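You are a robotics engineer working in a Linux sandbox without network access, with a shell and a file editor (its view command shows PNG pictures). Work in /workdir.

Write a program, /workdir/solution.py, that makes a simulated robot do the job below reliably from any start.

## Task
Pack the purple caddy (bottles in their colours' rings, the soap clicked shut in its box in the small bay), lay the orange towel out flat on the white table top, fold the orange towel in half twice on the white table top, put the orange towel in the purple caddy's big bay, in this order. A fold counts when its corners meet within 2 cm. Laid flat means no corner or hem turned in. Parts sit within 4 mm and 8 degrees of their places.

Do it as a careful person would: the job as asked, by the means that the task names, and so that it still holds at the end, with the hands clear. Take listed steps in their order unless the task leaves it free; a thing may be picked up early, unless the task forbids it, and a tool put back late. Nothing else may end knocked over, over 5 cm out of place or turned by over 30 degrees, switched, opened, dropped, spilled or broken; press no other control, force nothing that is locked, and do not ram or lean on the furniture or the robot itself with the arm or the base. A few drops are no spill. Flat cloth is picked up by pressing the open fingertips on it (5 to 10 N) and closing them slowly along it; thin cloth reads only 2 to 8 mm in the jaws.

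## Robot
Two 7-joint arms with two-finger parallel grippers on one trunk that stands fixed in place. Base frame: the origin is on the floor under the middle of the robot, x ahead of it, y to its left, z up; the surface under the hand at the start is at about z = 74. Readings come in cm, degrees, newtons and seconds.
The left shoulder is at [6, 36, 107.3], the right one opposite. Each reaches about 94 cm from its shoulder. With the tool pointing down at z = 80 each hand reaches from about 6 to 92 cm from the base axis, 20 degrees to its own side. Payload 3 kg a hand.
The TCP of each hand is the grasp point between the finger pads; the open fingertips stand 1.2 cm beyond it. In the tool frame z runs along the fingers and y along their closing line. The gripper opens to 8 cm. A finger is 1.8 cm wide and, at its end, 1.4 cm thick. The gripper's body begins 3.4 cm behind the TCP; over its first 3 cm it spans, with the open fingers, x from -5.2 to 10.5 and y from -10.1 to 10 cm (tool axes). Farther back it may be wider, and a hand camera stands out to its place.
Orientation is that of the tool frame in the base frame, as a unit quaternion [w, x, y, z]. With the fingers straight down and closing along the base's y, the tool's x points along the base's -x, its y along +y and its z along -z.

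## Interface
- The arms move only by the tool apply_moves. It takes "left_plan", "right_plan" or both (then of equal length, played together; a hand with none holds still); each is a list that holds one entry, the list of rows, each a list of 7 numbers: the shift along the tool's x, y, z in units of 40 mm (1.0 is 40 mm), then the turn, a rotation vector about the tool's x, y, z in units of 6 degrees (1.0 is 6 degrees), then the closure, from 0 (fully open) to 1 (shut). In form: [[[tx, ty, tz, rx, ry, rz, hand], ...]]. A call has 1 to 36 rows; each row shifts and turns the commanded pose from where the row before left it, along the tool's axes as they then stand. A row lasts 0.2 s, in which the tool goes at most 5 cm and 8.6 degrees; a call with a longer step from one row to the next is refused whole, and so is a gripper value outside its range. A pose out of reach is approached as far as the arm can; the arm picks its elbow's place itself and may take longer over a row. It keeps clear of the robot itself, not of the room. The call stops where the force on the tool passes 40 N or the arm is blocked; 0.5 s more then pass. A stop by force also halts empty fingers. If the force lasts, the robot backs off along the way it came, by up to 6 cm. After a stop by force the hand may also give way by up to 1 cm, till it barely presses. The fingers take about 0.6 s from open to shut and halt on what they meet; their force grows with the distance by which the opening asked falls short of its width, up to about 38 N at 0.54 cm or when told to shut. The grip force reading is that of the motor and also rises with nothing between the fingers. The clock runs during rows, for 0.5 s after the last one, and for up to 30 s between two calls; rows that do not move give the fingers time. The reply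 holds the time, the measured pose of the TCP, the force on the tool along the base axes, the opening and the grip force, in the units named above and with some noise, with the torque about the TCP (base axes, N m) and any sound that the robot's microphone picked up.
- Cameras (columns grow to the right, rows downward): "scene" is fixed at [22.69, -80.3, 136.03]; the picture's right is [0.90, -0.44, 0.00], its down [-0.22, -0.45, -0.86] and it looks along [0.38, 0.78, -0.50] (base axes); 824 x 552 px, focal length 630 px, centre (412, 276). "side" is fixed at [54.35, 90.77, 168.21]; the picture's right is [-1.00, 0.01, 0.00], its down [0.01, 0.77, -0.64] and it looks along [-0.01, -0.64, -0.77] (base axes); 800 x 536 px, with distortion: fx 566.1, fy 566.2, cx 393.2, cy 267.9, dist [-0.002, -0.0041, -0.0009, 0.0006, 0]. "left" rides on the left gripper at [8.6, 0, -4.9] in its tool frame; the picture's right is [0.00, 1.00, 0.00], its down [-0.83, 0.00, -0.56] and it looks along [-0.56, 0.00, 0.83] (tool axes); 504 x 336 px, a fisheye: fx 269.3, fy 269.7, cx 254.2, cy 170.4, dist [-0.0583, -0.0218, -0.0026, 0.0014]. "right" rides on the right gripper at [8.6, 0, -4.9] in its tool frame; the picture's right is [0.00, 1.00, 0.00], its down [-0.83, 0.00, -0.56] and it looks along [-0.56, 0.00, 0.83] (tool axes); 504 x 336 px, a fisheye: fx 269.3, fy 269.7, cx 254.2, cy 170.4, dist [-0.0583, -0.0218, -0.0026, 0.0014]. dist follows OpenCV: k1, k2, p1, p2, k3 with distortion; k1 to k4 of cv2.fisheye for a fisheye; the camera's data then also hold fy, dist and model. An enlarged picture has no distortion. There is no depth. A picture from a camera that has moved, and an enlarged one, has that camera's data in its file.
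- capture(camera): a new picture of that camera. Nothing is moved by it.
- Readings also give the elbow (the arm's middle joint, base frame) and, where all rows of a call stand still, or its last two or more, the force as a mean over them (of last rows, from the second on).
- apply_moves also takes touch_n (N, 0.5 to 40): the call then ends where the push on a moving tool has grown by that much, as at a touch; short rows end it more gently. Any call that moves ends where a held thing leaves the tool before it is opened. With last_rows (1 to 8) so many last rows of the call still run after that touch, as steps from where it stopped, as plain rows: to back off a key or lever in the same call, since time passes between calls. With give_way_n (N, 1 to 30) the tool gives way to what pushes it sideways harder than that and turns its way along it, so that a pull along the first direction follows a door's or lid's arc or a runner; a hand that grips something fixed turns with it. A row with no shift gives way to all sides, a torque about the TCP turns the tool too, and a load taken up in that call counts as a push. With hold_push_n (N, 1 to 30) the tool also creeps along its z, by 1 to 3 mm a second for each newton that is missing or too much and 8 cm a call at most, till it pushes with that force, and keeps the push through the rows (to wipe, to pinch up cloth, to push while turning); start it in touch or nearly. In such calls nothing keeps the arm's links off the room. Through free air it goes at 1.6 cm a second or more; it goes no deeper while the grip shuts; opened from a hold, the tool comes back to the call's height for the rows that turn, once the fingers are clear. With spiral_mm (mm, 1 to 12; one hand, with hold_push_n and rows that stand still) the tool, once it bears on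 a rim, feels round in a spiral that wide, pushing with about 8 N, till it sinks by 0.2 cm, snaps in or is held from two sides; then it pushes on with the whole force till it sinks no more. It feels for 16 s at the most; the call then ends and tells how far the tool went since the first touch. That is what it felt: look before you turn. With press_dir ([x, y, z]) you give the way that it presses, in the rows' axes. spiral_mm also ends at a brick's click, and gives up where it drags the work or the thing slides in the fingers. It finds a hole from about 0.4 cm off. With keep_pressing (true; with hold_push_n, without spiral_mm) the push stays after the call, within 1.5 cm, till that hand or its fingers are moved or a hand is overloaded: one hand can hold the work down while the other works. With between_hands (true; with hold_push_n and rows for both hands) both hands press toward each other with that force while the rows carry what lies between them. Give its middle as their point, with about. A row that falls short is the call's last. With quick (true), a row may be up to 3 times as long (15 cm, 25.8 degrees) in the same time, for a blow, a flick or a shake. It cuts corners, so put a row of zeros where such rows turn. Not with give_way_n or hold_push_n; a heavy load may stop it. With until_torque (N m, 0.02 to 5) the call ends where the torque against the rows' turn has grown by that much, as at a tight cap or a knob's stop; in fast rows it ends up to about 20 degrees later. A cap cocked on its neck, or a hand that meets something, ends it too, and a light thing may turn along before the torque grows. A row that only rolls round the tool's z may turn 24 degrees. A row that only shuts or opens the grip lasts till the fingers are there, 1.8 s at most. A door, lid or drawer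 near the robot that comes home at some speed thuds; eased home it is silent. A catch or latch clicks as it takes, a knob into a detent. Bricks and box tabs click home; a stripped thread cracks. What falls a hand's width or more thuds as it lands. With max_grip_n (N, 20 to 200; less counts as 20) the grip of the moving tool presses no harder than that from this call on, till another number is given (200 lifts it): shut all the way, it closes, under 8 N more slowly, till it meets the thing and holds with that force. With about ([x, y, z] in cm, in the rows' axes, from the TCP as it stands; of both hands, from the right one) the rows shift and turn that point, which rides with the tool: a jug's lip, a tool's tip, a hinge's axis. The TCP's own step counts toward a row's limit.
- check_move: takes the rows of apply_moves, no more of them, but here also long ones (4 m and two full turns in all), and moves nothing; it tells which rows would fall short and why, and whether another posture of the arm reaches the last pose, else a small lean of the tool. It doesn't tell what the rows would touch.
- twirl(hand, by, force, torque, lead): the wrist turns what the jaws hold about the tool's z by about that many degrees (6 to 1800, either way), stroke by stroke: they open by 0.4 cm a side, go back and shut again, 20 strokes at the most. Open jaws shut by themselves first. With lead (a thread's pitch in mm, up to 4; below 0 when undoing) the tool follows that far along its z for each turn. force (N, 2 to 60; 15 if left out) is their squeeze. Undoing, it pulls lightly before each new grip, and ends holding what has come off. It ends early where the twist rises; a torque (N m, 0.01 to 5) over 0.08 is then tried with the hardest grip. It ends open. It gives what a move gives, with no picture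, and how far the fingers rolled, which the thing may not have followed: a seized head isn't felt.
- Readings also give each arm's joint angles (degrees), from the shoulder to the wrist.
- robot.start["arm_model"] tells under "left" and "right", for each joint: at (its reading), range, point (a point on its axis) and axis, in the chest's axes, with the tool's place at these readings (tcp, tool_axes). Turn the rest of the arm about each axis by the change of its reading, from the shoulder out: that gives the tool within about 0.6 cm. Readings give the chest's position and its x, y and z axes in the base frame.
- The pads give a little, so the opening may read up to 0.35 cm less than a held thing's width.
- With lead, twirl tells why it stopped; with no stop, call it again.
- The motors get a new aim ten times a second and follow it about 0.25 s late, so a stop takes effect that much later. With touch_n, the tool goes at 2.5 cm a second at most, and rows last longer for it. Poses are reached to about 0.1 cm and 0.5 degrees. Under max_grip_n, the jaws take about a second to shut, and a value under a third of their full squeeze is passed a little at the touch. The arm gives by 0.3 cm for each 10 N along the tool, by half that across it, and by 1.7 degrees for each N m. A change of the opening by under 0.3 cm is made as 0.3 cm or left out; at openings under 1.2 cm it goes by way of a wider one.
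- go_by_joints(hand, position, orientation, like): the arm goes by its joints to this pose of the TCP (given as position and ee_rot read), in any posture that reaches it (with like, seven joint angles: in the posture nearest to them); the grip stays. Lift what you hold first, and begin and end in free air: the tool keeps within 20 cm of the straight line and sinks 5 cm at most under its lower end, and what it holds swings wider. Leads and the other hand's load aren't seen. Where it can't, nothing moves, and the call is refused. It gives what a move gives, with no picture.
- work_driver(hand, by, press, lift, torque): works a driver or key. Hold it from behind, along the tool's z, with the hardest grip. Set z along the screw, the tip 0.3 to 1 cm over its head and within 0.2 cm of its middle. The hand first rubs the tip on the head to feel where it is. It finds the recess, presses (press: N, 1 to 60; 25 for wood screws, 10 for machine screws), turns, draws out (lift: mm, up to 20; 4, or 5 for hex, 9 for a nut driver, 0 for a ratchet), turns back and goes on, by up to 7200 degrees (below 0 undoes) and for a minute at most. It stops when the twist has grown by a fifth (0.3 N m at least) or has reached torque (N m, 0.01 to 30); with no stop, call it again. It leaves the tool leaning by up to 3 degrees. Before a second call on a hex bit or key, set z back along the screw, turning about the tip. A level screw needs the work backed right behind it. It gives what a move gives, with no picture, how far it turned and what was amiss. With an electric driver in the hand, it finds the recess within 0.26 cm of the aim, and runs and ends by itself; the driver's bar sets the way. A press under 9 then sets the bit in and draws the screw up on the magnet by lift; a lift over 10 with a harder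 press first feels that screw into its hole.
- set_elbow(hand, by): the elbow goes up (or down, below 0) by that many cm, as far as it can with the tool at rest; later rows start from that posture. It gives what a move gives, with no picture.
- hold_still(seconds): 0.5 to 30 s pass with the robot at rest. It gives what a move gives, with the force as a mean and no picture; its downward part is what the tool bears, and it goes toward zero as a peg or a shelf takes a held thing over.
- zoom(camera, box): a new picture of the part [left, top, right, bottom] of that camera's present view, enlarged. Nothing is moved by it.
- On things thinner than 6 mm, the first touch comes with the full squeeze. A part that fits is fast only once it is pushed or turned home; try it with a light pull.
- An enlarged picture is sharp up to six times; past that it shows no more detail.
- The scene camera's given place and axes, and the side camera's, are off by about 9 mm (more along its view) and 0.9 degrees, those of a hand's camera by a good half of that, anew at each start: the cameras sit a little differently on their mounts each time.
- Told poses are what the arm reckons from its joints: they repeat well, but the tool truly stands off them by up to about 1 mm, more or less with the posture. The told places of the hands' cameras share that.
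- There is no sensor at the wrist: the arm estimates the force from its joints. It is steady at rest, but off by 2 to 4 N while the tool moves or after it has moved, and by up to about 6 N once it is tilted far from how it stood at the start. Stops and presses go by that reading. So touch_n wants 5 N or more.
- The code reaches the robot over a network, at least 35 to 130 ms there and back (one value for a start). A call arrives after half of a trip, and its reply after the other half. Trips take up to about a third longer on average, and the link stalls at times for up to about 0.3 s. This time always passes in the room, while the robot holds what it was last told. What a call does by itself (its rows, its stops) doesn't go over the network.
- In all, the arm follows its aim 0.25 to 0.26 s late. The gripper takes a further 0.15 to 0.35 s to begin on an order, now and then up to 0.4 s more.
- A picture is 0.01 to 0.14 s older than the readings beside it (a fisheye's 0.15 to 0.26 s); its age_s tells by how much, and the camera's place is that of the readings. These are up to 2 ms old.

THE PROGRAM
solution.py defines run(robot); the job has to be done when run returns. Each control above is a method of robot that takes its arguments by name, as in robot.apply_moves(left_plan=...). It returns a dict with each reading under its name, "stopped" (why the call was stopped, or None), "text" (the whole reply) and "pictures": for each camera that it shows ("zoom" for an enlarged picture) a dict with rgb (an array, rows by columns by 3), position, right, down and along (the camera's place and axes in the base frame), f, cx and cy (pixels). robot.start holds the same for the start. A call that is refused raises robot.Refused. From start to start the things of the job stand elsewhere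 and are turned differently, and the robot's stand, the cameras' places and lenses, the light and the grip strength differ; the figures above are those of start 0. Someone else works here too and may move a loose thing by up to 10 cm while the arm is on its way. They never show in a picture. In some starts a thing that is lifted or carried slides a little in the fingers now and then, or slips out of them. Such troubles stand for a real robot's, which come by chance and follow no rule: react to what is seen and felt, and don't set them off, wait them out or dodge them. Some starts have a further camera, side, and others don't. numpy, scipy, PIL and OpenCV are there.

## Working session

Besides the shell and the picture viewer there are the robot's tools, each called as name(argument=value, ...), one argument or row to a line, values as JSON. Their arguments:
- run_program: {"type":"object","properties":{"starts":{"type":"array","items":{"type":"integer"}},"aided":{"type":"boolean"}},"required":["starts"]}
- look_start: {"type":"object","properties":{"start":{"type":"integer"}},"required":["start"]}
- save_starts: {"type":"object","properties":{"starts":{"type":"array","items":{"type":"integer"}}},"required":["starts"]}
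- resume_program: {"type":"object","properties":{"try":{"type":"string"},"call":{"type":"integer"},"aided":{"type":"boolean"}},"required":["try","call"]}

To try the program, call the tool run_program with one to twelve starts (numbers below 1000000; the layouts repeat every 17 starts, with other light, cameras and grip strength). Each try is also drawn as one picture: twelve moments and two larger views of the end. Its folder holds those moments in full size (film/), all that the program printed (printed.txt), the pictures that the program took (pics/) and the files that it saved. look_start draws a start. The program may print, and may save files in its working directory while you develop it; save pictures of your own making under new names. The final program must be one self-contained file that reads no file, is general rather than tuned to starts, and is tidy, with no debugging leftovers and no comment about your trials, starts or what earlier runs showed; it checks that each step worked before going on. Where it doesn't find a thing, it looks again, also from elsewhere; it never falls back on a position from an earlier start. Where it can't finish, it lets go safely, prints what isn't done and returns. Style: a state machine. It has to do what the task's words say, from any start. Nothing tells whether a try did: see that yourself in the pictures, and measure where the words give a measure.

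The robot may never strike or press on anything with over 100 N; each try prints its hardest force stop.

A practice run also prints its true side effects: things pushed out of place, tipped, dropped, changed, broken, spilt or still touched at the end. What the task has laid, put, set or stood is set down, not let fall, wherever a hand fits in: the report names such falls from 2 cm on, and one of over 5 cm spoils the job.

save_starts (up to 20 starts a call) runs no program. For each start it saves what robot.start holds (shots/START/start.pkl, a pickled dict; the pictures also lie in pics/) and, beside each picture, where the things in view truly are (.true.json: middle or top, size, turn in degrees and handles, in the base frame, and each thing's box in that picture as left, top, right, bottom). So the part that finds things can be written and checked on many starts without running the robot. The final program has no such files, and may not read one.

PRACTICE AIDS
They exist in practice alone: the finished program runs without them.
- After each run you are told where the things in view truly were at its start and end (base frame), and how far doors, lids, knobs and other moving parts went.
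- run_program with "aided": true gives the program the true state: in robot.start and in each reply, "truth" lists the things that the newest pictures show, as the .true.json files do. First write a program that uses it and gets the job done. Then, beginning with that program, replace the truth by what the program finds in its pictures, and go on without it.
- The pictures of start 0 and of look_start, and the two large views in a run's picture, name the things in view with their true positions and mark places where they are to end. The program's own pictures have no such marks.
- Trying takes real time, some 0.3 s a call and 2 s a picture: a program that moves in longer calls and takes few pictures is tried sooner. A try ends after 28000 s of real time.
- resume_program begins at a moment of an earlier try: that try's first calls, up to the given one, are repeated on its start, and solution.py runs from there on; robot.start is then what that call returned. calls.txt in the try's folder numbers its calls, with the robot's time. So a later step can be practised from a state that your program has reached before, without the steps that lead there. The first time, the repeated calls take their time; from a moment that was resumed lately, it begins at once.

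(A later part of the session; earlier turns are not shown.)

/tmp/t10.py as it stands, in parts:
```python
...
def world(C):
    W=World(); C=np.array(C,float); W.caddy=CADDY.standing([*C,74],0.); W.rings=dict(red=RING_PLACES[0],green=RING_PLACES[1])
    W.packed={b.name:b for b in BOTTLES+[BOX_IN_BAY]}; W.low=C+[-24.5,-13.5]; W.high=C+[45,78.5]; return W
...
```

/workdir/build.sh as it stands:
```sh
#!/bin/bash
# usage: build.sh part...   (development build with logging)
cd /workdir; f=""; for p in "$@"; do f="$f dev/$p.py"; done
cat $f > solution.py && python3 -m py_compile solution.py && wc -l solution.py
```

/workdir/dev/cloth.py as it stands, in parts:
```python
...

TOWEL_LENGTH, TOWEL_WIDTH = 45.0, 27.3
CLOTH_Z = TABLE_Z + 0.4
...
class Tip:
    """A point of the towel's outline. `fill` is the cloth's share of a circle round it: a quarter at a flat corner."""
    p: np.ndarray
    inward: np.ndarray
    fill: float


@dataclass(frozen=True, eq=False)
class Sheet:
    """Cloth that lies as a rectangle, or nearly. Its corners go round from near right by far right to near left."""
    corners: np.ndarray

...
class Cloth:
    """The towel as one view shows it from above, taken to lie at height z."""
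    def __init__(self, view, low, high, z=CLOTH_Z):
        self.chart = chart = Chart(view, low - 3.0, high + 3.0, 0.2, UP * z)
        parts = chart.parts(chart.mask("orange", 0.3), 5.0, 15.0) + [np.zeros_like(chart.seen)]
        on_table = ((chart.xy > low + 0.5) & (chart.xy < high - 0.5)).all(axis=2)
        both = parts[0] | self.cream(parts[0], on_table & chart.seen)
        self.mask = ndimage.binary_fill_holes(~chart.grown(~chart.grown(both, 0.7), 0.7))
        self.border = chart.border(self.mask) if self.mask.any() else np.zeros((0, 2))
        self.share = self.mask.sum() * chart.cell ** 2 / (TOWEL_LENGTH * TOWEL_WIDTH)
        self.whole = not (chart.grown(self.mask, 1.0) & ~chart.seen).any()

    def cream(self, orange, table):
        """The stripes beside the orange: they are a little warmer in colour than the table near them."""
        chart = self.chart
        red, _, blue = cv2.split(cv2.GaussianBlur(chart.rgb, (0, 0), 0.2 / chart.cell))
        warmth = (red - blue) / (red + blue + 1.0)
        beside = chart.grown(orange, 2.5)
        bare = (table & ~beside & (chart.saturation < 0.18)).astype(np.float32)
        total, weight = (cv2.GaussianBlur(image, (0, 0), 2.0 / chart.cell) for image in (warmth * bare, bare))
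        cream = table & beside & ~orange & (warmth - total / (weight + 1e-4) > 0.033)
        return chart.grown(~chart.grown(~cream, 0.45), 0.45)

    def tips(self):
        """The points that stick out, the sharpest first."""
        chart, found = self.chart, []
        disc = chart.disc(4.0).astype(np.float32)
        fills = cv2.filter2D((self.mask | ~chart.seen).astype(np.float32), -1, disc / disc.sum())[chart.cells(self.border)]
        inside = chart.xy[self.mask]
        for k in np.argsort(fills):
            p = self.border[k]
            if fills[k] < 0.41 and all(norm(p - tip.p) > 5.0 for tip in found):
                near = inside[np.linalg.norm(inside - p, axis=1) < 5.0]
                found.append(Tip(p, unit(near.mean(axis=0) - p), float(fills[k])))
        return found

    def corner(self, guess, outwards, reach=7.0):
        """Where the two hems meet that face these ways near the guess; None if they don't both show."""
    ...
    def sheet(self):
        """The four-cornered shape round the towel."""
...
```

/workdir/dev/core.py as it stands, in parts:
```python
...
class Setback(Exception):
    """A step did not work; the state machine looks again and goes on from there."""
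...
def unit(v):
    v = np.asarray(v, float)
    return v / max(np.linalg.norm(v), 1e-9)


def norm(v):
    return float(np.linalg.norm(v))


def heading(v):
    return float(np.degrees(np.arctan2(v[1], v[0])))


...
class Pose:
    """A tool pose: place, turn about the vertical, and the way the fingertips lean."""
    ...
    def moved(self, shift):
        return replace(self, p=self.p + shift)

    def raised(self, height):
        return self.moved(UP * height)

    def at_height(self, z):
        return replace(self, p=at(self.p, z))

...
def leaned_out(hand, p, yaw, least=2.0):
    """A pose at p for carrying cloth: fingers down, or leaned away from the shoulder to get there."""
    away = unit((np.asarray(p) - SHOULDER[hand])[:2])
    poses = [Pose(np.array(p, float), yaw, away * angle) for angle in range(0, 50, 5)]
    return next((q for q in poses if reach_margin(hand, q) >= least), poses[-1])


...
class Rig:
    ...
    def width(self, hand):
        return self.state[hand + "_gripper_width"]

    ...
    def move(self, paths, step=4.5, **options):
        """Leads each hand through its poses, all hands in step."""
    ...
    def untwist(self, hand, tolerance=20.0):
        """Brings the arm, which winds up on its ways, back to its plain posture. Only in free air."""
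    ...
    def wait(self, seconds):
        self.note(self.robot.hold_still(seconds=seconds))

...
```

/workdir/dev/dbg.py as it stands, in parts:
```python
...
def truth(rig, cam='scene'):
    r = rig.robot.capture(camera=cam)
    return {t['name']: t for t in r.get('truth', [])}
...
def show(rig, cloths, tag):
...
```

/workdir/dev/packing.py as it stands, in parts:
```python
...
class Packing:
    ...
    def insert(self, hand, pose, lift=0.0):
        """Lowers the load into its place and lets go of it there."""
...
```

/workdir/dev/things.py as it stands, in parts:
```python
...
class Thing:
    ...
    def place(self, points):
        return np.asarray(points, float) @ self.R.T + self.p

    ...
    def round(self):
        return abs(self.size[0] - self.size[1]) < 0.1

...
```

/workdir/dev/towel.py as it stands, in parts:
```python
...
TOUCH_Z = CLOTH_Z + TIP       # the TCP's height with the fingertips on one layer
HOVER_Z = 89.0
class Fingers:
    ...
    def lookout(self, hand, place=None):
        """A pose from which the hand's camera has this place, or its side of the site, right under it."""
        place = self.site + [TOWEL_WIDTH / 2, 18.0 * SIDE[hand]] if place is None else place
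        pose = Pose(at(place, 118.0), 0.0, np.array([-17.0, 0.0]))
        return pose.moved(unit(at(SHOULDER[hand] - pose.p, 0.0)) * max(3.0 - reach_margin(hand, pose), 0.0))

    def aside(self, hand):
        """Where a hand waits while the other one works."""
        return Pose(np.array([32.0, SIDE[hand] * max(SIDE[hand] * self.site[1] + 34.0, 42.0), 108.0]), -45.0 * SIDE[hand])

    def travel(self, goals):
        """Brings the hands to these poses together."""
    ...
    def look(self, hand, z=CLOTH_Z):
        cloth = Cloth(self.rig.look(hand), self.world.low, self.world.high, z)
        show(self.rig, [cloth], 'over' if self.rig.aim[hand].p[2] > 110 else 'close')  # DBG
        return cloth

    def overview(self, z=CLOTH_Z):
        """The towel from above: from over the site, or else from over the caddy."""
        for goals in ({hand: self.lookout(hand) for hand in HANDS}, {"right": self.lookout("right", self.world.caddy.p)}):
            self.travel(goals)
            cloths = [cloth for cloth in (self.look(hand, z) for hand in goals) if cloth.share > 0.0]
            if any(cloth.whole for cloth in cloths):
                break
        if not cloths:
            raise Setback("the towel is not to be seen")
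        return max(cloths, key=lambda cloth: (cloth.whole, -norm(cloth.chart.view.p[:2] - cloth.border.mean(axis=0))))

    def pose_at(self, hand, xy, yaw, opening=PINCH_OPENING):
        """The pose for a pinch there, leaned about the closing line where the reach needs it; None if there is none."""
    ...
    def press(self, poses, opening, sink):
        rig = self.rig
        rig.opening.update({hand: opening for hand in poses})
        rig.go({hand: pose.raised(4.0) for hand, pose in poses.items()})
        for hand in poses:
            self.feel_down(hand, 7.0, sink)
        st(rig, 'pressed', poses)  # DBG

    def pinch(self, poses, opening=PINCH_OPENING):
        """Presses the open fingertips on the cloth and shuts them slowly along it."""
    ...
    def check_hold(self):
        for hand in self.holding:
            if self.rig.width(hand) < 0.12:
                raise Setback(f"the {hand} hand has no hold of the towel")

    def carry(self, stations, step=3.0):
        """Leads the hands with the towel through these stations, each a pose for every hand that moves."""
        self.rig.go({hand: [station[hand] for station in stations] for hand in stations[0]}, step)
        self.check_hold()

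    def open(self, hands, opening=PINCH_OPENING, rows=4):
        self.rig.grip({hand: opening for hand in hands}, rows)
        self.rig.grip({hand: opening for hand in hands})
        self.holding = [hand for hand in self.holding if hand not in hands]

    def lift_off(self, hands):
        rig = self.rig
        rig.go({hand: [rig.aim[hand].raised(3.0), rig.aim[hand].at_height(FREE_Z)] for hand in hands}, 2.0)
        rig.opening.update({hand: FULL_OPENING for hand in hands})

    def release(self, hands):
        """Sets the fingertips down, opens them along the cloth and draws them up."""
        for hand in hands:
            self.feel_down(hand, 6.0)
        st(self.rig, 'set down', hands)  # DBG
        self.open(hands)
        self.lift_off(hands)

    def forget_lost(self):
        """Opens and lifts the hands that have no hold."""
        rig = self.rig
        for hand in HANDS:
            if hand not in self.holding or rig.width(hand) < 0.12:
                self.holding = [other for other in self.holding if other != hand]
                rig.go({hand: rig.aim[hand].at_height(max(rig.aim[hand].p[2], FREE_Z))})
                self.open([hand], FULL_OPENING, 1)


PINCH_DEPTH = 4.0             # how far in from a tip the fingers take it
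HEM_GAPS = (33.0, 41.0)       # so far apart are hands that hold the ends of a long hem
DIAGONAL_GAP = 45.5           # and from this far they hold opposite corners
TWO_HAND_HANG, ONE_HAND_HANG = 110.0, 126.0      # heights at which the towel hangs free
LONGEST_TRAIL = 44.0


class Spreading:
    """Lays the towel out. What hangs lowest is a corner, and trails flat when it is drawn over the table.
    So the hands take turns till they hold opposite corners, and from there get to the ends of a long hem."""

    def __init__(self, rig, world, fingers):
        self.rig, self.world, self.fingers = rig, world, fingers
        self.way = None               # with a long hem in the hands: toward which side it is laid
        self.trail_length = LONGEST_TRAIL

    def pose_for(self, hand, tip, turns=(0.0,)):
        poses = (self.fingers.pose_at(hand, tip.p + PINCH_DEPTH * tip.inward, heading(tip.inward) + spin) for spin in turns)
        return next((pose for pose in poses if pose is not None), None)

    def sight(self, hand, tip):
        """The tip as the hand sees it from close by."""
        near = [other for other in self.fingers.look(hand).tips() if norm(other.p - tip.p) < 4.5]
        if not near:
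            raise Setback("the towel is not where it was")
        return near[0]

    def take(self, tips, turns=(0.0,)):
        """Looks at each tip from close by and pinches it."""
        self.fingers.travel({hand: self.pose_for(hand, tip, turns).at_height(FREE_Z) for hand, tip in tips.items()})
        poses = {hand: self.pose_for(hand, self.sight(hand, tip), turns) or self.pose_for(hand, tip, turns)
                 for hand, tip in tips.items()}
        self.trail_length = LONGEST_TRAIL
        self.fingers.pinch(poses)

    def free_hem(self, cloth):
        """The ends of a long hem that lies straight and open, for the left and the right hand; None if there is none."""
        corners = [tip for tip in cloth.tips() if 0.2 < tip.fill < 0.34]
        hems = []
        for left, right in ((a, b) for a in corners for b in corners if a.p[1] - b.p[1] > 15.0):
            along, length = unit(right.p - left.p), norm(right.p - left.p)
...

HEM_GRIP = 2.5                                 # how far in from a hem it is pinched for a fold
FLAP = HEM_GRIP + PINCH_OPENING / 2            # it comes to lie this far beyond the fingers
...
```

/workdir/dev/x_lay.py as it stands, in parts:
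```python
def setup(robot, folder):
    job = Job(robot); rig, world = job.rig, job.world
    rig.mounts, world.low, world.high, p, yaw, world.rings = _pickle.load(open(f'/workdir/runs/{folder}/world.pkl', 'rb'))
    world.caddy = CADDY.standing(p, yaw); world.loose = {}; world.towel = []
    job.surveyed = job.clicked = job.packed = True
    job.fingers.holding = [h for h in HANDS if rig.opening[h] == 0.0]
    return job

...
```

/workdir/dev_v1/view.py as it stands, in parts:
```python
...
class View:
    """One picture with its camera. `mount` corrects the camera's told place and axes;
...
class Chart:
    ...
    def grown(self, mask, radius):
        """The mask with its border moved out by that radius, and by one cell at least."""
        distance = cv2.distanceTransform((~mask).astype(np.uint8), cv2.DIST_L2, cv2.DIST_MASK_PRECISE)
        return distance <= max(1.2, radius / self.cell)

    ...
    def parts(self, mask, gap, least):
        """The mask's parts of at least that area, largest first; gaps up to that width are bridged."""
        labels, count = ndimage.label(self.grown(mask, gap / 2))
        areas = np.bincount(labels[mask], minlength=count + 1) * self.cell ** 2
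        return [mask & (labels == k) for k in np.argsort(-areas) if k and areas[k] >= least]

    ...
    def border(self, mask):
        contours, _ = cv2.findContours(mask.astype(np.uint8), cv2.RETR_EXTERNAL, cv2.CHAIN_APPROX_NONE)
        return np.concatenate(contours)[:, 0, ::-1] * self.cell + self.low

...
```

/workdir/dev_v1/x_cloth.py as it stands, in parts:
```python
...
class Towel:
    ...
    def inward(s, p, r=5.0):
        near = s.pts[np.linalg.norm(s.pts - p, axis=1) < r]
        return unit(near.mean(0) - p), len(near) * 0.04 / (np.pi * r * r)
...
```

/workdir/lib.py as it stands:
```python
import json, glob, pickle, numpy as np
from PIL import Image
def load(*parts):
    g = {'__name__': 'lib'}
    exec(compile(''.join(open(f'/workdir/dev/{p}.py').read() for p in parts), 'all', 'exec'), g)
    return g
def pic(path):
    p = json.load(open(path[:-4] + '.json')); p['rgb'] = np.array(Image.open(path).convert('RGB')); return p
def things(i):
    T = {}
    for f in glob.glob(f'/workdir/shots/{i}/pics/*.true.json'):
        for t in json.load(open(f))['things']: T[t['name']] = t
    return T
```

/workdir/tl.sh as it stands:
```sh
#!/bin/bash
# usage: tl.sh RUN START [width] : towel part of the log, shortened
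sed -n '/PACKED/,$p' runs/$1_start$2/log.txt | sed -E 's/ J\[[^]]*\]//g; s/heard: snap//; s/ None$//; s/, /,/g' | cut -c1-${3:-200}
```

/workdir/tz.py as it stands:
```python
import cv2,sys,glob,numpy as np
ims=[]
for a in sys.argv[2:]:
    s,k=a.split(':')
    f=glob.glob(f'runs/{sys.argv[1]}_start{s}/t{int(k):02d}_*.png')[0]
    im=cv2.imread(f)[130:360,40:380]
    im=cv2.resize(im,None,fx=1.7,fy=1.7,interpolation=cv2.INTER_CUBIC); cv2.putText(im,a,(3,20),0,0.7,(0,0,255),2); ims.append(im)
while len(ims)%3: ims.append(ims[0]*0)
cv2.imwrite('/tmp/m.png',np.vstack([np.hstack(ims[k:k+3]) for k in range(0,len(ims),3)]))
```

View /tmp/m.png

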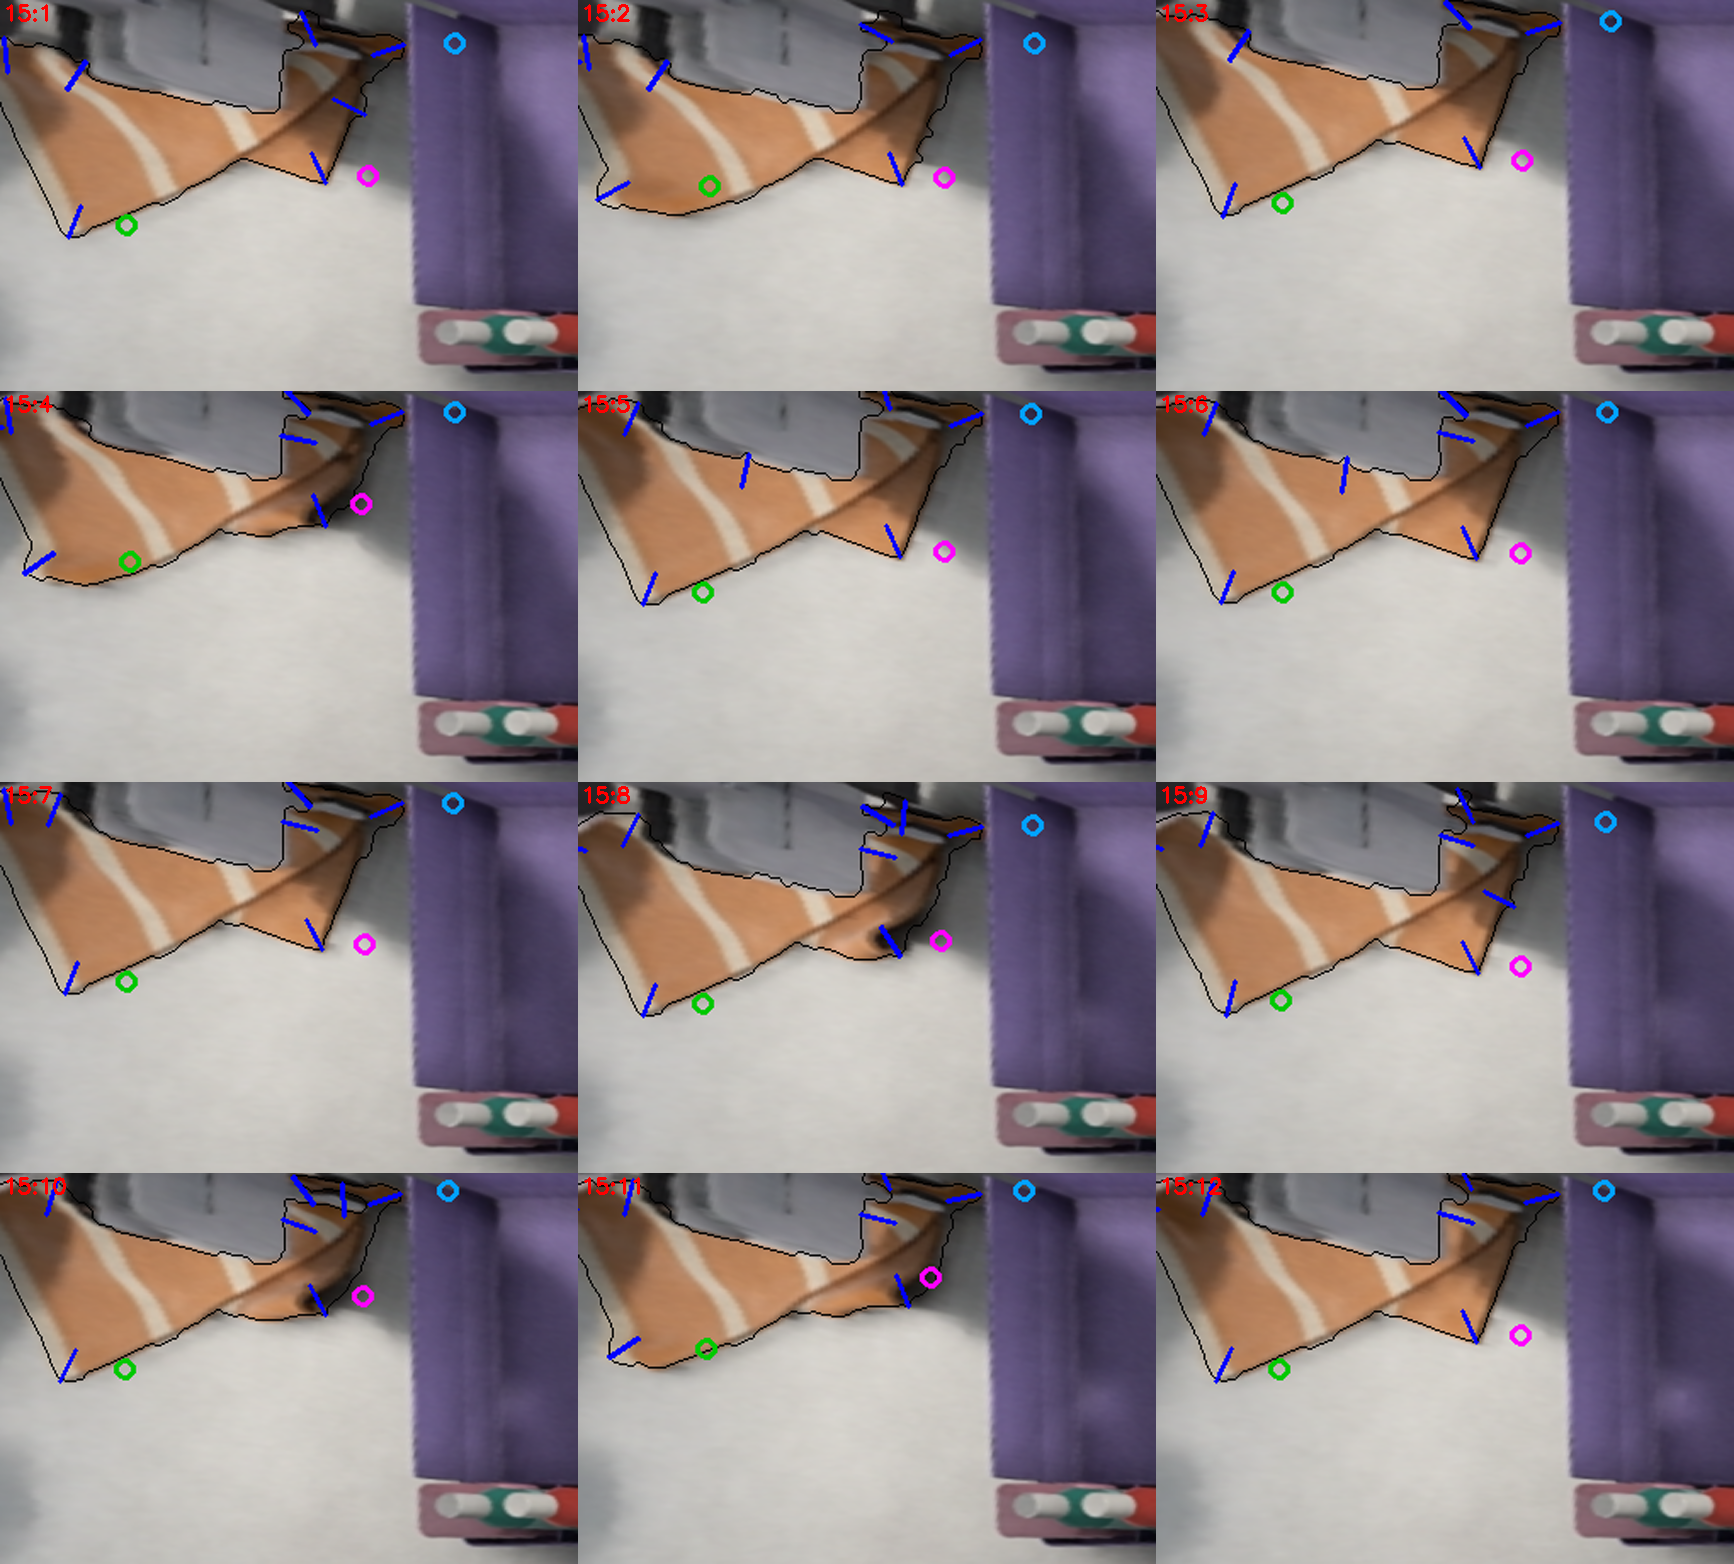

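```bash
cd /workdir; for s in 6 10 1 3 8; do echo "== $s"; ./tl.sh 041 $s 250 | awk '/STATE (FOLD|STOW)/{f=1;print} /STATE (JUDGE|REGAIN)/{f=0} f&&/pressed|pinched|turned|TRUE|corner|bay/{print}'; done
```

```text
== 6
[ 890] STATE FOLD 670.2
[ 895]    corner left [75.42,38.92] [75.66,38.88]
[ 895]    TRUE  [[47.7,39.1,74.4],[75.4,38.8,74.5],[74.9,-6.8,74.3],[47.2,-6.6,74.3]] 1.0 74.5
[ 897]    corner right [74.92,-7.87] [75.15,-6.73]
[ 897]    TRUE  [[47.7,39.1,74.4],[75.4,38.8,74.5],[74.9,-6.8,74.3],[47.2,-6.6,74.3]] 1.0 74.5
[ 907] pressed 688.4 l [73.15,35.95,75.63] F[-1.9,1.3,2.8] w6.47 r [72.67,-3.8,75.63] F[-0.8,-1.5,5.4] w6.54 
[ 918] pinched 693.1 l [73.15,35.97,75.65] F[-1.7,0.3,3.1] w1.4 r [72.7,-3.7,75.74] F[0.7,0.1,1.5] w1.33 
[ 926]    corner left [50.32,39.14] [49.89,39.06]
[ 926]    TRUE  [[50.4,39.3,74.6],[65.5,38.0,81.1],[64.6,-7.3,80.7],[49.8,-6.5,74.3]] 0.63 82.7
[ 929]    corner right [50.05,-7.25] [49.61,-5.97]
[ 929]    TRUE  [[50.4,39.3,74.6],[65.5,38.0,81.1],[64.6,-7.3,80.7],[49.8,-6.5,74.3]] 0.63 82.7
[ 944] turned over 705.2 l [55.6,34.93,76.8] F[-0.8,0.7,0.5] w1.4 r [55.34,-4.11,76.75] F[1.4,-1.3,0.9] w1.33 
[ 968] STATE FOLD 724.0
[ 976]    corner left [50.0,38.18] [50.29,38.26]
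[ 976]    TRUE  [[50.4,39.3,74.4],[49.8,37.7,75.1],[50.0,-6.5,75.6],[49.8,-6.5,74.3]] 0.52 75.9
[ 983] pressed 740.1 l [57.1,35.61,75.81] F[-2.1,2.4,7.1] w6.44 
[ 998] pinched 747.0 l [57.08,35.46,75.92] F[-1.5,1.0,2.2] w0.98 
[1010]    corner left [50.02,-4.32] [49.65,-4.92]
[1010]    TRUE  [[51.3,21.9,85.2],[50.6,21.3,87.1],[49.9,-4.3,75.6],[49.6,-4.2,74.3]] 0.31 89.7
[1023] turned over 756.5 l [56.6,1.67,77.82] F[-1.1,0.8,0.5] w0.94 
[1042] STATE STOW 771.8
[1060] pressed 788.6 r [56.64,7.69,76.82] F[1.9,-1.8,4.9] w7.98 
[1077] pinched 795.2 r [56.59,7.71,77.19] F[-0.1,-0.2,1.6] w1.82 
[1104] over the bay 802.2 r [69.89,-24.3,91.92] F[0.6,0.5,-2.1] w1.57 
[1124] in the bay 807.9 r [72.25,-29.37,78.57] F[0.1,-0.9,2.1] w1.57  stopped in row 9 (right hand): the force on the tool changed by as much as was asked; the 
[1160]   cloth 33 share 0.19 whole True sides [20.24,11.69,19.48,12.88] gaps [0.11,3.3,0.27,0.33] corners [[63.0,-34.88],[82.95,-31.49],[81.67,-19.87],[62.31,-22.01]] TRUE [0.22,79.8,[[60.4,-22.3,76.6],[59.0,-23.1,75.8],[60.8,-22.5,75.5],[62.2,-23.8,
== 10
[ 708] STATE FOLD 569.8
[ 713]    corner left [71.5,19.24] [71.91,18.88]
[ 713]    TRUE  [[71.8,18.8,74.3],[44.1,17.8,74.3],[46.0,-27.5,74.4],[73.0,-26.8,74.3]] 1.0 75.0
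[ 714]    corner right [72.95,-26.96] [72.97,-27.0]
[ 714]    TRUE  [[71.8,18.8,74.3],[44.1,17.8,74.3],[46.0,-27.5,74.4],[73.0,-26.8,74.3]] 1.0 75.0
[ 728] pressed 586.4 l [69.53,15.76,75.65] F[-0.5,0.4,5.0] w6.47 r [70.36,-23.99,75.54] F[-0.4,-1.0,3.5] w6.47 
[ 739] pinched 591.2 l [69.5,15.7,75.68] F[-1.0,0.3,3.4] w0.51 r [70.42,-23.84,75.62] F[1.0,1.1,1.1] w1.13 
[ 749]    corner left [46.57,18.19] [46.91,17.84]
[ 749]    TRUE  [[61.5,17.4,80.3],[47.0,18.0,74.3],[48.4,-27.6,74.4],[63.1,-27.1,80.8]] 0.61 82.9
[ 752]    corner right [48.05,-27.28] [47.54,-27.47]
[ 752]    TRUE  [[61.5,17.4,80.3],[47.0,18.0,74.3],[48.4,-27.6,74.4],[63.1,-27.1,80.8]] 0.61 82.9
[ 766] turned over 601.4 l [52.77,14.01,76.79] F[-0.9,-0.2,1.1] w0.51 r [53.26,-25.31,76.82] F[-0.9,0.4,0.5] w1.13 
[ 800] STATE FOLD 621.5
[ 809]    corner left [46.25,17.46] [46.41,16.9]
[ 809]    TRUE  [[46.4,16.6,75.3],[47.3,18.0,74.3],[48.3,-27.6,74.4],[48.4,-28.0,76.1]] 0.52 76.2
[ 814] pressed 634.7 l [53.44,14.91,75.85] F[0.1,-0.3,7.4] w6.51 
[ 825] pinched 639.6 l [53.43,14.73,76.01] F[0.4,-0.3,2.4] w0.86 
[ 842]    corner left [47.71,-25.48] [48.27,-26.17]
[ 842]    TRUE  [[47.4,0.7,87.5],[48.4,0.5,84.9],[48.1,-25.1,74.3],[48.2,-25.5,76.1]] 0.31 89.9
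[ 851] turned over 648.1 l [54.6,-18.96,77.83] F[1.9,-0.8,3.3] w0.86 
[ 868] STATE STOW 663.4
[ 885] pressed 681.0 r [54.06,-14.38,76.73] F[-0.6,-0.1,6.5] w7.96 
[ 899] pinched 686.3 r [54.08,-14.36,76.89] F[-0.4,-0.3,2.3] w1.68 
[ 918] over the bay 692.7 r [49.69,-44.54,91.84] F[0.8,0.8,-2.0] w1.48 
[ 934] in the bay 698.6 r [52.13,-49.83,78.12] F[1.2,-1.0,3.0] w1.48  stopped in row 9 (right hand): the force on the tool changed by as much as was asked; the 
[ 949]   cloth 30 share 0.22 whole True sides [21.15,13.5,21.3,13.38] gaps [0.3,1.32,0.24,1.0] corners [[41.02,-55.21],[62.16,-54.64],[61.95,-41.14],[40.67,-41.83]] TRUE [0.23,78.6,[[40.1,-43.2,75.5],[41.2,-42.4,76.4],[41.8,-41.6,74.8],[41.5,-42.7,75
== 1
[1825] STATE FOLD 1080.3
[1829]    corner left [68.63,29.42] [68.76,29.45]
[1829]    TRUE  [[41.1,-16.5,74.4],[68.6,-16.2,74.3],[68.4,29.3,74.3],[41.0,29.1,74.9]] 1.0 74.9
[1831]    corner right [68.83,-16.58] [68.87,-16.33]
[1831]    TRUE  [[41.1,-16.5,74.4],[68.6,-16.2,74.3],[68.4,29.3,74.3],[41.0,29.1,74.9]] 1.0 74.9
[1839] pressed 1098.3 l [66.3,26.42,75.64] F[-1.4,0.8,6.1] w6.5 r [66.38,-13.37,75.67] F[-0.5,-1.5,3.6] w6.47 
[1849] pinched 1104.5 l [66.23,26.38,75.7] F[-0.2,0.4,1.9] w0.46 r [66.32,-13.33,75.67] F[-0.1,-0.1,3.5] w1.13 
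[1857]    corner left [43.73,29.05] [43.58,28.98]
[1857]    TRUE  [[43.6,-16.4,74.5],[58.9,-16.6,80.9],[58.2,28.5,80.8],[44.1,29.2,74.9]] 0.62 82.6
[1860]    corner right [43.73,-16.75] [43.07,-16.24]
[1860]    TRUE  [[43.6,-16.4,74.5],[58.9,-16.6,80.9],[58.2,28.5,80.8],[44.1,29.2,74.9]] 0.62 82.6
[1871] turned over 1115.0 l [49.34,25.06,76.85] F[0.3,-0.3,0.3] w0.46 r [48.76,-14.23,76.84] F[-0.4,0.3,1.0] w1.13 
[1892] STATE FOLD 1134.9
[1898]    corner left [43.63,29.02] [43.6,29.19]
[1898]    TRUE  [[43.6,-16.4,74.4],[43.6,-16.9,75.8],[43.6,28.2,74.9],[44.2,29.2,74.6]] 0.51 76.2
[1902] pressed 1150.7 l [50.39,26.77,75.83] F[-1.7,2.9,8.1] w6.5 
[1911] pinched 1155.6 l [50.58,26.54,76.14] F[-0.2,-1.0,5.0] w0.46 
[1920]    corner left [43.41,-14.28] [43.64,-14.41]
[1920]    TRUE  [[43.5,-13.3,74.4],[43.5,-13.7,75.8],[44.0,11.7,88.0],[54.9,19.0,74.4]] 0.38 89.6
[1929] turned over 1165.2 l [50.43,-7.56,77.85] F[0.0,1.0,0.4] w0.41 
== 3
[1195] STATE FOLD 816.6
[1200]    corner left [80.23,23.94] [80.44,24.12]
[1200]    TRUE  [[79.9,-21.5,74.3],[52.5,-21.6,74.3],[52.4,24.1,74.3],[79.8,23.8,75.5]] 1.0 75.5
[1202]    corner right [80.38,-22.06] [80.38,-21.67]
[1202]    TRUE  [[79.9,-21.5,74.3],[52.5,-21.6,74.3],[52.4,24.1,74.3],[79.8,23.8,75.5]] 1.0 75.5
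[1221] pressed 833.3 l [77.96,21.22,75.78] F[0.8,-0.6,2.1] w6.45 r [77.98,-18.6,75.64] F[-0.2,0.6,3.3] w6.5 
[1285] pinched 861.8 l [78.04,21.11,76.12] F[-1.3,-2.4,7.5] w0.28 r [77.81,-18.57,75.68] F[0.3,-0.8,1.1] w0.97 
[1294]    corner left [55.13,23.96] [52.25,23.62]
[1294]    TRUE  [[69.3,-21.7,80.7],[55.4,-22.3,74.3],[52.4,23.5,74.3],[69.5,23.1,81.8]] 0.67 82.5
[1297]    corner right [55.1,-21.65] [54.57,-21.8]
[1297]    TRUE  [[69.4,-21.7,80.7],[55.4,-22.3,74.3],[52.4,23.5,74.3],[69.5,23.1,81.9]] 0.67 82.5
[1312] turned over 872.4 l [57.99,19.62,76.82] F[-1.4,-0.2,-1.6] w0.28 r [60.38,-19.9,76.87] F[-0.9,-0.2,0.2] w0.97 
[1335] STATE FOLD 886.3
[1345]    corner left [52.92,22.87] [52.51,23.22]
[1345]    TRUE  [[55.3,-22.0,75.1],[55.3,-22.3,74.3],[52.8,23.4,74.3],[56.6,22.3,75.5]] 0.55 76.4
[1355] pressed 900.7 l [59.46,20.96,75.87] F[0.1,-0.1,6.3] w6.5 
[1372] pinched 906.5 l [59.53,20.83,76.29] F[0.7,-1.3,4.2] w0.5 
[1382]    corner left [55.18,-20.01] [54.91,-20.57]
[1382]    TRUE  [[55.0,-19.6,75.2],[55.0,-19.8,74.3],[50.0,7.6,74.3],[57.8,4.2,87.7]] 0.41 89.4
[1395] turned over 916.1 l [61.55,-13.66,77.88] F[-1.1,-1.3,0.1] w0.42 
== 8
[2034] STATE FOLD 1170.5
[2039]    corner left [69.92,34.33] [70.03,34.4]
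[2039]    TRUE  [[70.3,-11.2,74.3],[42.7,-11.4,74.3],[42.2,34.3,74.3],[68.9,33.8,76.2]] 1.0 76.2
[2040]    corner right [70.47,-11.28] [70.65,-11.2]
[2040]    TRUE  [[70.3,-11.2,74.3],[42.7,-11.4,74.3],[42.2,34.3,74.3],[68.9,33.8,76.2]] 1.0 76.2
[2049] pressed 1190.0 l [67.54,31.42,75.56] F[1.0,2.6,6.1] w6.47 r [68.14,-8.22,75.64] F[-1.0,-1.8,2.2] w6.47 
[2069] pinched 1200.4 l [67.56,31.32,75.63] F[-0.6,3.7,2.9] w0.55 r [68.09,-8.15,75.65] F[0.7,-0.3,3.8] w0.96 
[2076]    corner left [44.92,34.27] [45.03,34.28]
[2076]    TRUE  [[60.0,-11.2,80.5],[45.4,-11.4,74.3],[45.3,34.3,74.3],[60.0,33.2,82.1]] 0.62 82.6
[2079]    corner right [45.56,-11.33] [45.25,-11.12]
[2079]    TRUE  [[60.0,-11.2,80.5],[45.4,-11.4,74.3],[45.3,34.3,74.3],[60.0,33.2,82.1]] 0.62 82.6
[2086] turned over 1209.0 l [50.86,30.28,76.82] F[-1.5,0.6,1.3] w0.55 r [50.96,-9.11,76.82] F[0.2,-3.3,-0.5] w0.96 
```

```bash
cd /workdir
python3 - <<'E'
import re
p='/workdir/dev/cloth.py'; s=open(p).read()
s=s.replace("TOWEL_LENGTH, TOWEL_WIDTH = 45.0, 27.3","TOWEL_LENGTH, TOWEL_WIDTH = 45.7, 27.7")
s=s.replace("""        both = parts[0] | self.cream(parts[0], on_table & chart.seen)
""","""        self.orange = parts[0]
        both = self.orange | self.cream(on_table & chart.seen)
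""")
s=s.replace("""    def cream(self, orange, table):
        \"\"\"The stripes beside the orange: they are a little warmer in colour than the table near them.\"\"\"
        chart = self.chart
""","""    def cream(self, table):
        \"\"\"The stripes beside the orange: they are a little warmer in colour than the table near them.\"\"\"
        chart, orange = self.chart, self.orange
""")
s=s.replace("""    def tips(self):
""","""    def slant(self):
        \"\"\"How the stripes on top run: near 1 from near right to far left, near -1 from near left to far right.\"\"\"
        inner = ~self.chart.grown(~self.mask, 1.2)
        dx, dy = (change[inner] for change in np.gradient(cv2.GaussianBlur(self.orange.astype(np.float32), (0, 0), 2.0)))
        return float(-2.0 * (dx @ dy) / (dx @ dx + dy @ dy + 1e-6))

    def tips(self):
""")
open(p,'w').write(s)

p='/workdir/dev/towel.py'; s=open(p).read()
s=s.replace("""    def overview(self, z=CLOTH_Z):""","""    def glance(self):
        \"\"\"The towel as the fixed camera shows it, which is good for its stripes but not for its place.\"\"\"
        cloth = Cloth(View(self.rig.robot.capture(camera="scene")["pictures"]["scene"]), self.world.low, self.world.high)
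        show(self.rig, [cloth], 'close'); log('   glance', cloth.share, cloth.slant())  # DBG
        return cloth

    def overview(self, z=CLOTH_Z):""")
s=s.replace("""    def forget_lost(self):
        \"\"\"Opens and lifts the hands that have no hold.\"\"\"
""","""    def set_down(self):
        \"\"\"Lets go of the towel on the site, clear of the caddy and of the table's edges.\"\"\"
        rig, hands = self.rig, list(self.holding)
        places = {hand: rig.aim[hand].p[:2].clip(self.site + [3.0, -18.0], self.site + [25.0, 18.0]) for hand in hands}
        rig.go({hand: [leaned_out(hand, at(xy, z), rig.aim[hand].yaw) for z in (max(rig.aim[hand].p[2], 86.0), 86.0)]
                for hand, xy in places.items()}, 2.0)
        self.release(hands)

    def forget_lost(self):
        \"\"\"Opens and lifts the hands that have no hold.\"\"\"
""")
s=s.replace("""                rig.go({hand: rig.aim[hand].at_height(max(rig.aim[hand].p[2], FREE_Z))})
                self.open([hand], FULL_OPENING, 1)
""","""                self.open([hand], FULL_OPENING, 1) if rig.aim[hand].p[2] > 78.0 else self.open([hand])
                self.lift_off([hand])
""")
s=s.replace("""        rig.go({hand: [rig.aim[hand].raised(3.0), rig.aim[hand].at_height(FREE_Z)] for hand in hands}, 2.0)
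""","""        rig.go({hand: rig.aim[hand].at_height(max(rig.aim[hand].p[2], FREE_Z)) for hand in hands}, 2.0)
""")
a=s.index("PINCH_DEPTH = 4.0"); b=s.index("HEM_GRIP = 2.5")
new='''PINCH_DEPTH = 4.0             # how far in from a tip the fingers take it
HEM_GAPS = (33.0, 41.0)       # so far apart are hands that hold the ends of a long hem
DIAGONAL_GAP = 45.5           # and from this far they hold opposite corners
HEM_DROP, DIAGONAL_DROP = 25.0, 21.5             # how far the towel hangs down from these lines
TWO_HAND_HANG, ONE_HAND_HANG = 110.0, 126.0      # heights at which it hangs free
TRAIL = ((0.0, ONE_HAND_HANG), (18.0, 116.0), (44.0, 89.0))       # way and height of the hand that draws it


class Spreading:
    """Lays the towel out. What hangs lowest is a corner, and trails flat when it is drawn over the table.
    So the hands take turns till they hold opposite corners, and from there get to the ends of a long hem."""

    def __init__(self, rig, world, fingers):
        self.rig, self.world, self.fingers = rig, world, fingers
        self.way = None               # with a long hem in the hands: toward which side it is laid
        self.clean = {}               # hand: whether it holds one layer of a flat corner
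        self.bunch = None             # where a grip was given up that was far from any corner

    def pose_for(self, hand, tip, turns=(0.0,)):
        poses = (self.fingers.pose_at(hand, tip.p + PINCH_DEPTH * tip.inward, heading(tip.inward) + spin) for spin in turns)
        return next((pose for pose in poses if pose is not None), None)

    def sight(self, hand, tip):
        """The tip as the hand sees it from close by."""
        near = [other for other in self.fingers.look(hand).tips() if norm(other.p - tip.p) < 4.5]
        if not near:
            raise Setback("the towel is not where it was")
        return near[0]

    def take(self, tips, turns=(0.0,)):
        """Looks at each tip from close by and pinches it."""
        self.fingers.travel({hand: self.pose_for(hand, tip, turns).at_height(FREE_Z) for hand, tip in tips.items()})
        seen = {hand: self.sight(hand, tip) for hand, tip in tips.items()}
        self.fingers.pinch({hand: self.pose_for(hand, seen[hand], turns) or self.pose_for(hand, tip, turns)
                            for hand, tip in tips.items()})
        self.clean.update({hand: tip.flat and self.rig.width(hand) < 0.65 for hand, tip in seen.items()})
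        log('   grips', self.clean, [tip.fill for tip in seen.values()])  # DBG

    def free_hem(self, cloth):
        """The ends of a long hem that lies straight and open, for the left and the right hand; None if there is none."""
        corners = [tip for tip in cloth.tips() if tip.flat]
        hems = []
        for left, right in ((a, b) for a in corners for b in corners if a.p[1] - b.p[1] > 15.0):
            along, length = unit(right.p - left.p), norm(right.p - left.p)
            square = all(0.4 < cosine < 0.92 for cosine in (left.inward @ along, -right.inward @ along))
            bow = max(cloth.gap(left.p + s * length * along) for s in np.linspace(0.1, 0.9, 9))
            if 39.0 < length < 48.0 and square and bow < 4.0 and self.pose_for("left", left) and self.pose_for("right", right):
                hems.append((bow - length, {"left": left, "right": right}))
        return min(hems, key=lambda hem: hem[0])[1] if hems else None

    def begin(self, cloth):
        """Takes a long hem if the towel lies nearly open, or else the tip that is most like a corner, or else its middle."""
        fingers, hem = self.fingers, self.free_hem(cloth) if cloth.share > 0.7 else None
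        middle = cloth.border.mean(axis=0)
        shunned, self.bunch, self.way = middle if self.bunch is None else self.bunch, None, None
        log('   tips', [(tip.p, tip.fill) for tip in cloth.tips()], 'hem', hem and [t.p for t in hem.values()])  # DBG
        if hem is not None:
            self.take(hem)
            self.way = -np.sign(hem["left"].inward[0] + hem["right"].inward[0])
            return

        def doubt(option):
            hand, tip = option
            strain = abs(norm(tip.p - SHOULDER[hand][:2]) - 55.0)
            return tip.fill + 0.2 * (tip.fill < 0.19) - 0.01 * min(norm(tip.p - shunned), 15.0) + 0.001 * strain
        turns = (0.0, 180.0)
        options = [(hand, tip) for tip in cloth.tips() for hand in HANDS if self.pose_for(hand, tip, turns)]
        if options:
            hand, tip = min(options, key=doubt)
            fingers.travel({OTHER[hand]: fingers.aside(OTHER[hand])})
            return self.take({hand: tip}, turns)
        for xy in sorted(cloth.chart.xy[cloth.mask][::97], key=lambda xy: norm(xy - middle)):
            for hand, yaw in ((hand, yaw) for hand in HANDS for yaw in (90.0, -90.0, 0.0)):
                pose = fingers.pose_at(hand, xy, yaw)
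                if pose is not None:
                    self.clean[hand] = False
                    fingers.travel({OTHER[hand]: fingers.aside(OTHER[hand])})
                    fingers.travel({hand: pose.at_height(FREE_Z)})
                    return fingers.pinch({hand: pose})
        raise Setback("the towel can't be reached")

    def trail(self):
        """Lets the towel hang from one hand, draws it over the table and takes the trailing corner with the other.
        A towel that trails too short for two hands is let go of, to be taken by that corner."""
        rig, fingers = self.rig, self.fingers
        holder, self.way = fingers.holding[0], None
        free, side = OTHER[holder], SIDE[holder]
        start, way = fingers.site + [0.0, -7.0 - 9.0 * side], unit([26.0, 36.0 * side])
        fingers.travel({free: fingers.aside(free)})
        path = [leaned_out(holder, at(start + far * way, z), heading(-way)) for far, z in TRAIL]
        fingers.carry([{holder: rig.aim[holder].at_height(max(rig.aim[holder].p[2], 104.0))}, {holder: path[0]}])
        rig.untwist(holder, 15.0)
        rig.wait(1.0)
        fingers.carry([{holder: pose} for pose in path[1:]], 2.0)
        fingers.travel({free: Pose(at(start - 2.0 * way, 100.0), heading(way))})
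        tips = sorted(fingers.look(free).tips(), key=lambda tip: tip.p @ way + 20.0 * tip.fill)
        spans = [(path[-1].p[:2] - tip.p) @ way for tip in tips]
        log('   trailing', [(tip.p, tip.fill) for tip in tips], spans)  # DBG
        for tip, span in zip(tips, spans):
            if span > max(24.0, spans[0] - 5.0) and self.pose_for(free, tip):
                return self.take({free: tip})
        fingers.travel({free: fingers.aside(free)})
        fingers.set_down()
        self.bunch = rig.aim[holder].p[:2]

    def abreast(self, x, z, gap):
        """Both hands over the site, facing each other."""
        y = self.fingers.site[1]
        return {hand: leaned_out(hand, [x, y + SIDE[hand] * gap / 2, z], -90.0 * SIDE[hand], 1.0) for hand in HANDS}

    def gap(self):
        return norm(self.rig.aim["left"].p - self.rig.aim["right"].p)

    def stretch(self, way):
        """Lifts the towel to where its laying begins and draws it taut; returns how far the hands are apart then."""
        rig, fingers = self.rig, self.fingers
        x = fingers.site[0] + TOWEL_WIDTH / 2 - way * 16.0
        lifted = {hand: rig.aim[hand].raised(8.0).moved(1.5 * unit(rig.aim[OTHER[hand]].p - rig.aim[hand].p)) for hand in HANDS}
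        fingers.carry([lifted, self.abreast(x, TWO_HAND_HANG, np.clip(self.gap() - 5.0, 20.0, 32.0))])
        for hand in HANDS:
            rig.untwist(hand, 12.0)
        rig.move(self.abreast(x, TWO_HAND_HANG, DIAGONAL_GAP + 1.5), 0.5, touch_n=6.0)
        st(rig, f'stretched {self.gap():.1f}')  # DBG
        fingers.check_hold()
        return self.gap()

    def lay(self, way, drop):
        """Draws the hanging towel on to the site, away from the robot or toward it, on a slope that keeps its corners out."""
        middle, gap = self.fingers.site[0] + TOWEL_WIDTH / 2, min(self.gap() - 1.0, 44.0)
        stations = [self.abreast(middle + way * far, TABLE_Z + height, gap)
                    for far, height in ((-17.0, drop + 8.0), (-19.0, drop + 3.0), (-5.0, drop - 6.0), (10.5, 3.1))]
        self.fingers.carry(stations[:2], 2.0)
        self.rig.wait(1.5)
        self.fingers.carry(stations[2:], 2.0)
        st(self.rig, 'laid')  # DBG

    def change_corner(self):
        """From opposite corners the towel is laid as two flaps, one on the other. The better grip stays. The flap with
        its long hem in that grip has to be on top, which its stripes tell; the other hand goes to that flap's corner."""
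        rig, fingers = self.rig, self.fingers
        free, keeper = sorted(fingers.holding, key=self.clean.get)
        way = 1.0
        self.lay(way, DIAGONAL_DROP)
        if fingers.glance().slant() * SIDE[keeper] > 0.0:
            way = -1.0
            self.lay(way, DIAGONAL_DROP)
        fingers.release([free])
        fingers.travel({free: fingers.lookout(free)})
        cloth, kept = fingers.look(free), rig.aim[keeper].p[:2]
        log('   flaps', keeper, way, cloth.slant(), [(tip.p, tip.fill, norm(tip.p - kept)) for tip in cloth.tips()])  # DBG
        tips = [tip for tip in cloth.tips() if way * (kept - tip.p)[0] > 10.0 and 31.0 < norm(tip.p - kept) < 46.0
                and tip.fill < 0.37 and self.pose_for(free, tip)]
        if tips and cloth.slant() * SIDE[keeper] * way < 0.0:
            self.take({free: tips[0]})
            self.way = -way

    def step(self):
        """The next move with the towel in the hands."""
        fingers = self.fingers
        if len(fingers.holding) == 1:
            return self.trail()
        gap = self.stretch(self.way or 1.0)
        if self.way is not None and HEM_GAPS[0] < gap < HEM_GAPS[1]:
            self.lay(self.way, HEM_DROP)
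            fingers.release(HANDS)
        elif self.way is None and gap >= DIAGONAL_GAP:
            self.change_corner()
        else:
            fingers.open(fingers.holding[:1], FULL_OPENING, 1)

    def draw_hem(self, corners, way, x):
        """Presses a fingertip on each end of the far or the near hem and draws it taut, to lie along this x."""
        rig, fingers, inset = self.rig, self.fingers, 2.5
        goals = self.abreast(x - way * inset, TOUCH_Z, TOWEL_LENGTH - 2.0 * inset)
        guesses = {hand: Tip(corner, unit([-way, -SIDE[hand]]), 0.25) for hand, corner in corners.items()}

        def over(hand, tip):
            pose = leaned_out(hand, at(tip.p + inset * np.sqrt(2.0) * tip.inward, TOUCH_Z), goals[hand].yaw, 1.0)
            return replace(pose, lean=max(pose.lean, goals[hand].lean, key=norm))
        fingers.travel({hand: over(hand, tip).at_height(HOVER_Z) for hand, tip in guesses.items()})
        fingers.press({hand: over(hand, self.sight(hand, tip)) for hand, tip in guesses.items()}, 0.0, 0.1)
        rig.move({hand: replace(rig.aim[hand], p=at(goals[hand].p, rig.aim[hand].p[2])) for hand in HANDS}, 0.7)
        st(rig, 'drawn')  # DBG
        fingers.lift_off(HANDS)

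    def smooth(self, sheet):
        """Draws the waves out of the open towel, by its far hem and then by its near hem, and leaves it on the site."""
        site, corners = self.fingers.site[0], {hand: sheet.near(hand) for hand in HANDS}
        near = max(site + 1.5, max(corner[0] for corner in corners.values())) + 1.0
        if near < site + 6.0:
            self.draw_hem({hand: sheet.far(hand) for hand in HANDS}, 1.0, near + TOWEL_WIDTH)
            corners = {hand: np.array([near, corner[1]]) for hand, corner in corners.items()}
        self.draw_hem(corners, -1.0, site)


'''
s=s[:a]+new+s[b:]
open(p,'w').write(s)
p='/workdir/dev/cloth.py'; s=open(p).read()
s=s.replace("""    fill: float

""","""    fill: float

    @property
    def flat(self):
        return 0.21 < self.fill < 0.34

""",1)
open(p,'w').write(s)
E
grep -n " 621.5\| 663.4" runs/041_start10/calls.txt; grep -n " 724.0\| 771.8" runs/041_start6/calls.txt
python3 - <<'E'
import sys; sys.path.insert(0,'/workdir')
from lib import *
g=load('core','view','things','plan','world','cloth')
import re
for run,s in (('042',15),):
    mounts,low,high,*_=pickle.load(open(f'/workdir/runs/041_start{s}/world.pkl','rb'))
    for f in sorted(glob.glob(f'/workdir/runs/{run}_start{s}/pics/*scene.png'))[-6:]:
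        c=g['Cloth'](g['View'](pic(f)),low,high); print(f[-16:],round(c.share,2),round(c.slant(),2))
E
```

```text
308:308 621.5 s hold_still
309:309 621.5 s capture
332:332 663.4 s hold_still
355:355 724.0 s hold_still
381:381 771.8 s hold_still
cs/336_scene.png 0.04 0.13
cs/339_scene.png 0.48 0.65
cs/344_scene.png 0.05 0.27
cs/347_scene.png 0.49 0.66
cs/352_scene.png 0.1 0.04
cs/355_scene.png 0.49 0.65
```

```bash
cd /workdir; sed -n '1,/^def run/p' dev/x_lay.py | sed '$d' > dev/x_setup.py; cat > dev/x_fold.py <<'E'
def run(robot):
    job = setup(robot, '041_start10'); rig, sp, f, fo = job.rig, job.spreading, job.fingers, job.folding
    sheet = f.overview(CLOTH_Z + 0.5).sheet()
    f.travel({"right": f.aside("right")})
    way, side, hand = -sheet.left, -sheet.ahead, 'left'
    corner = sheet.near('left')
    for lean, grip in ((0, 1.8), (2.5, 1.8), (0, 2.5), (2.5, 2.5), (0, 3.3), (2.5, 3.3), (0, 1.8), (2.5, 1.8), (0, 2.5), (2.5, 2.5)):
        def pose(c): return Pose(at(c + grip * way - TOWEL_WIDTH / 4 * side, TOUCH_Z), heading(-side), lean * way)
        f.travel({hand: pose(corner).at_height(HOVER_Z)})
        corner = fo.sight(hand, corner, (-way, side), CLOTH_Z + 0.35)
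        log('VARIANT', lean, grip)
        f.pinch({hand: pose(corner)})
        low = rig.aim[hand]
        rig.go({hand: low.raised(4.0)}, 1.0)
        log('  lifted', rig.width(hand), truth(rig, hand)['orange towel']['own_corners'])
        rig.go({hand: low.raised(0.6)}, 1.0)
        f.open([hand], rows=4)
        f.lift_off([hand])
E
./build.sh core view things plan world hands survey packing cloth towel dbg job x_setup x_fold
```

```text
2303 solution.py
```

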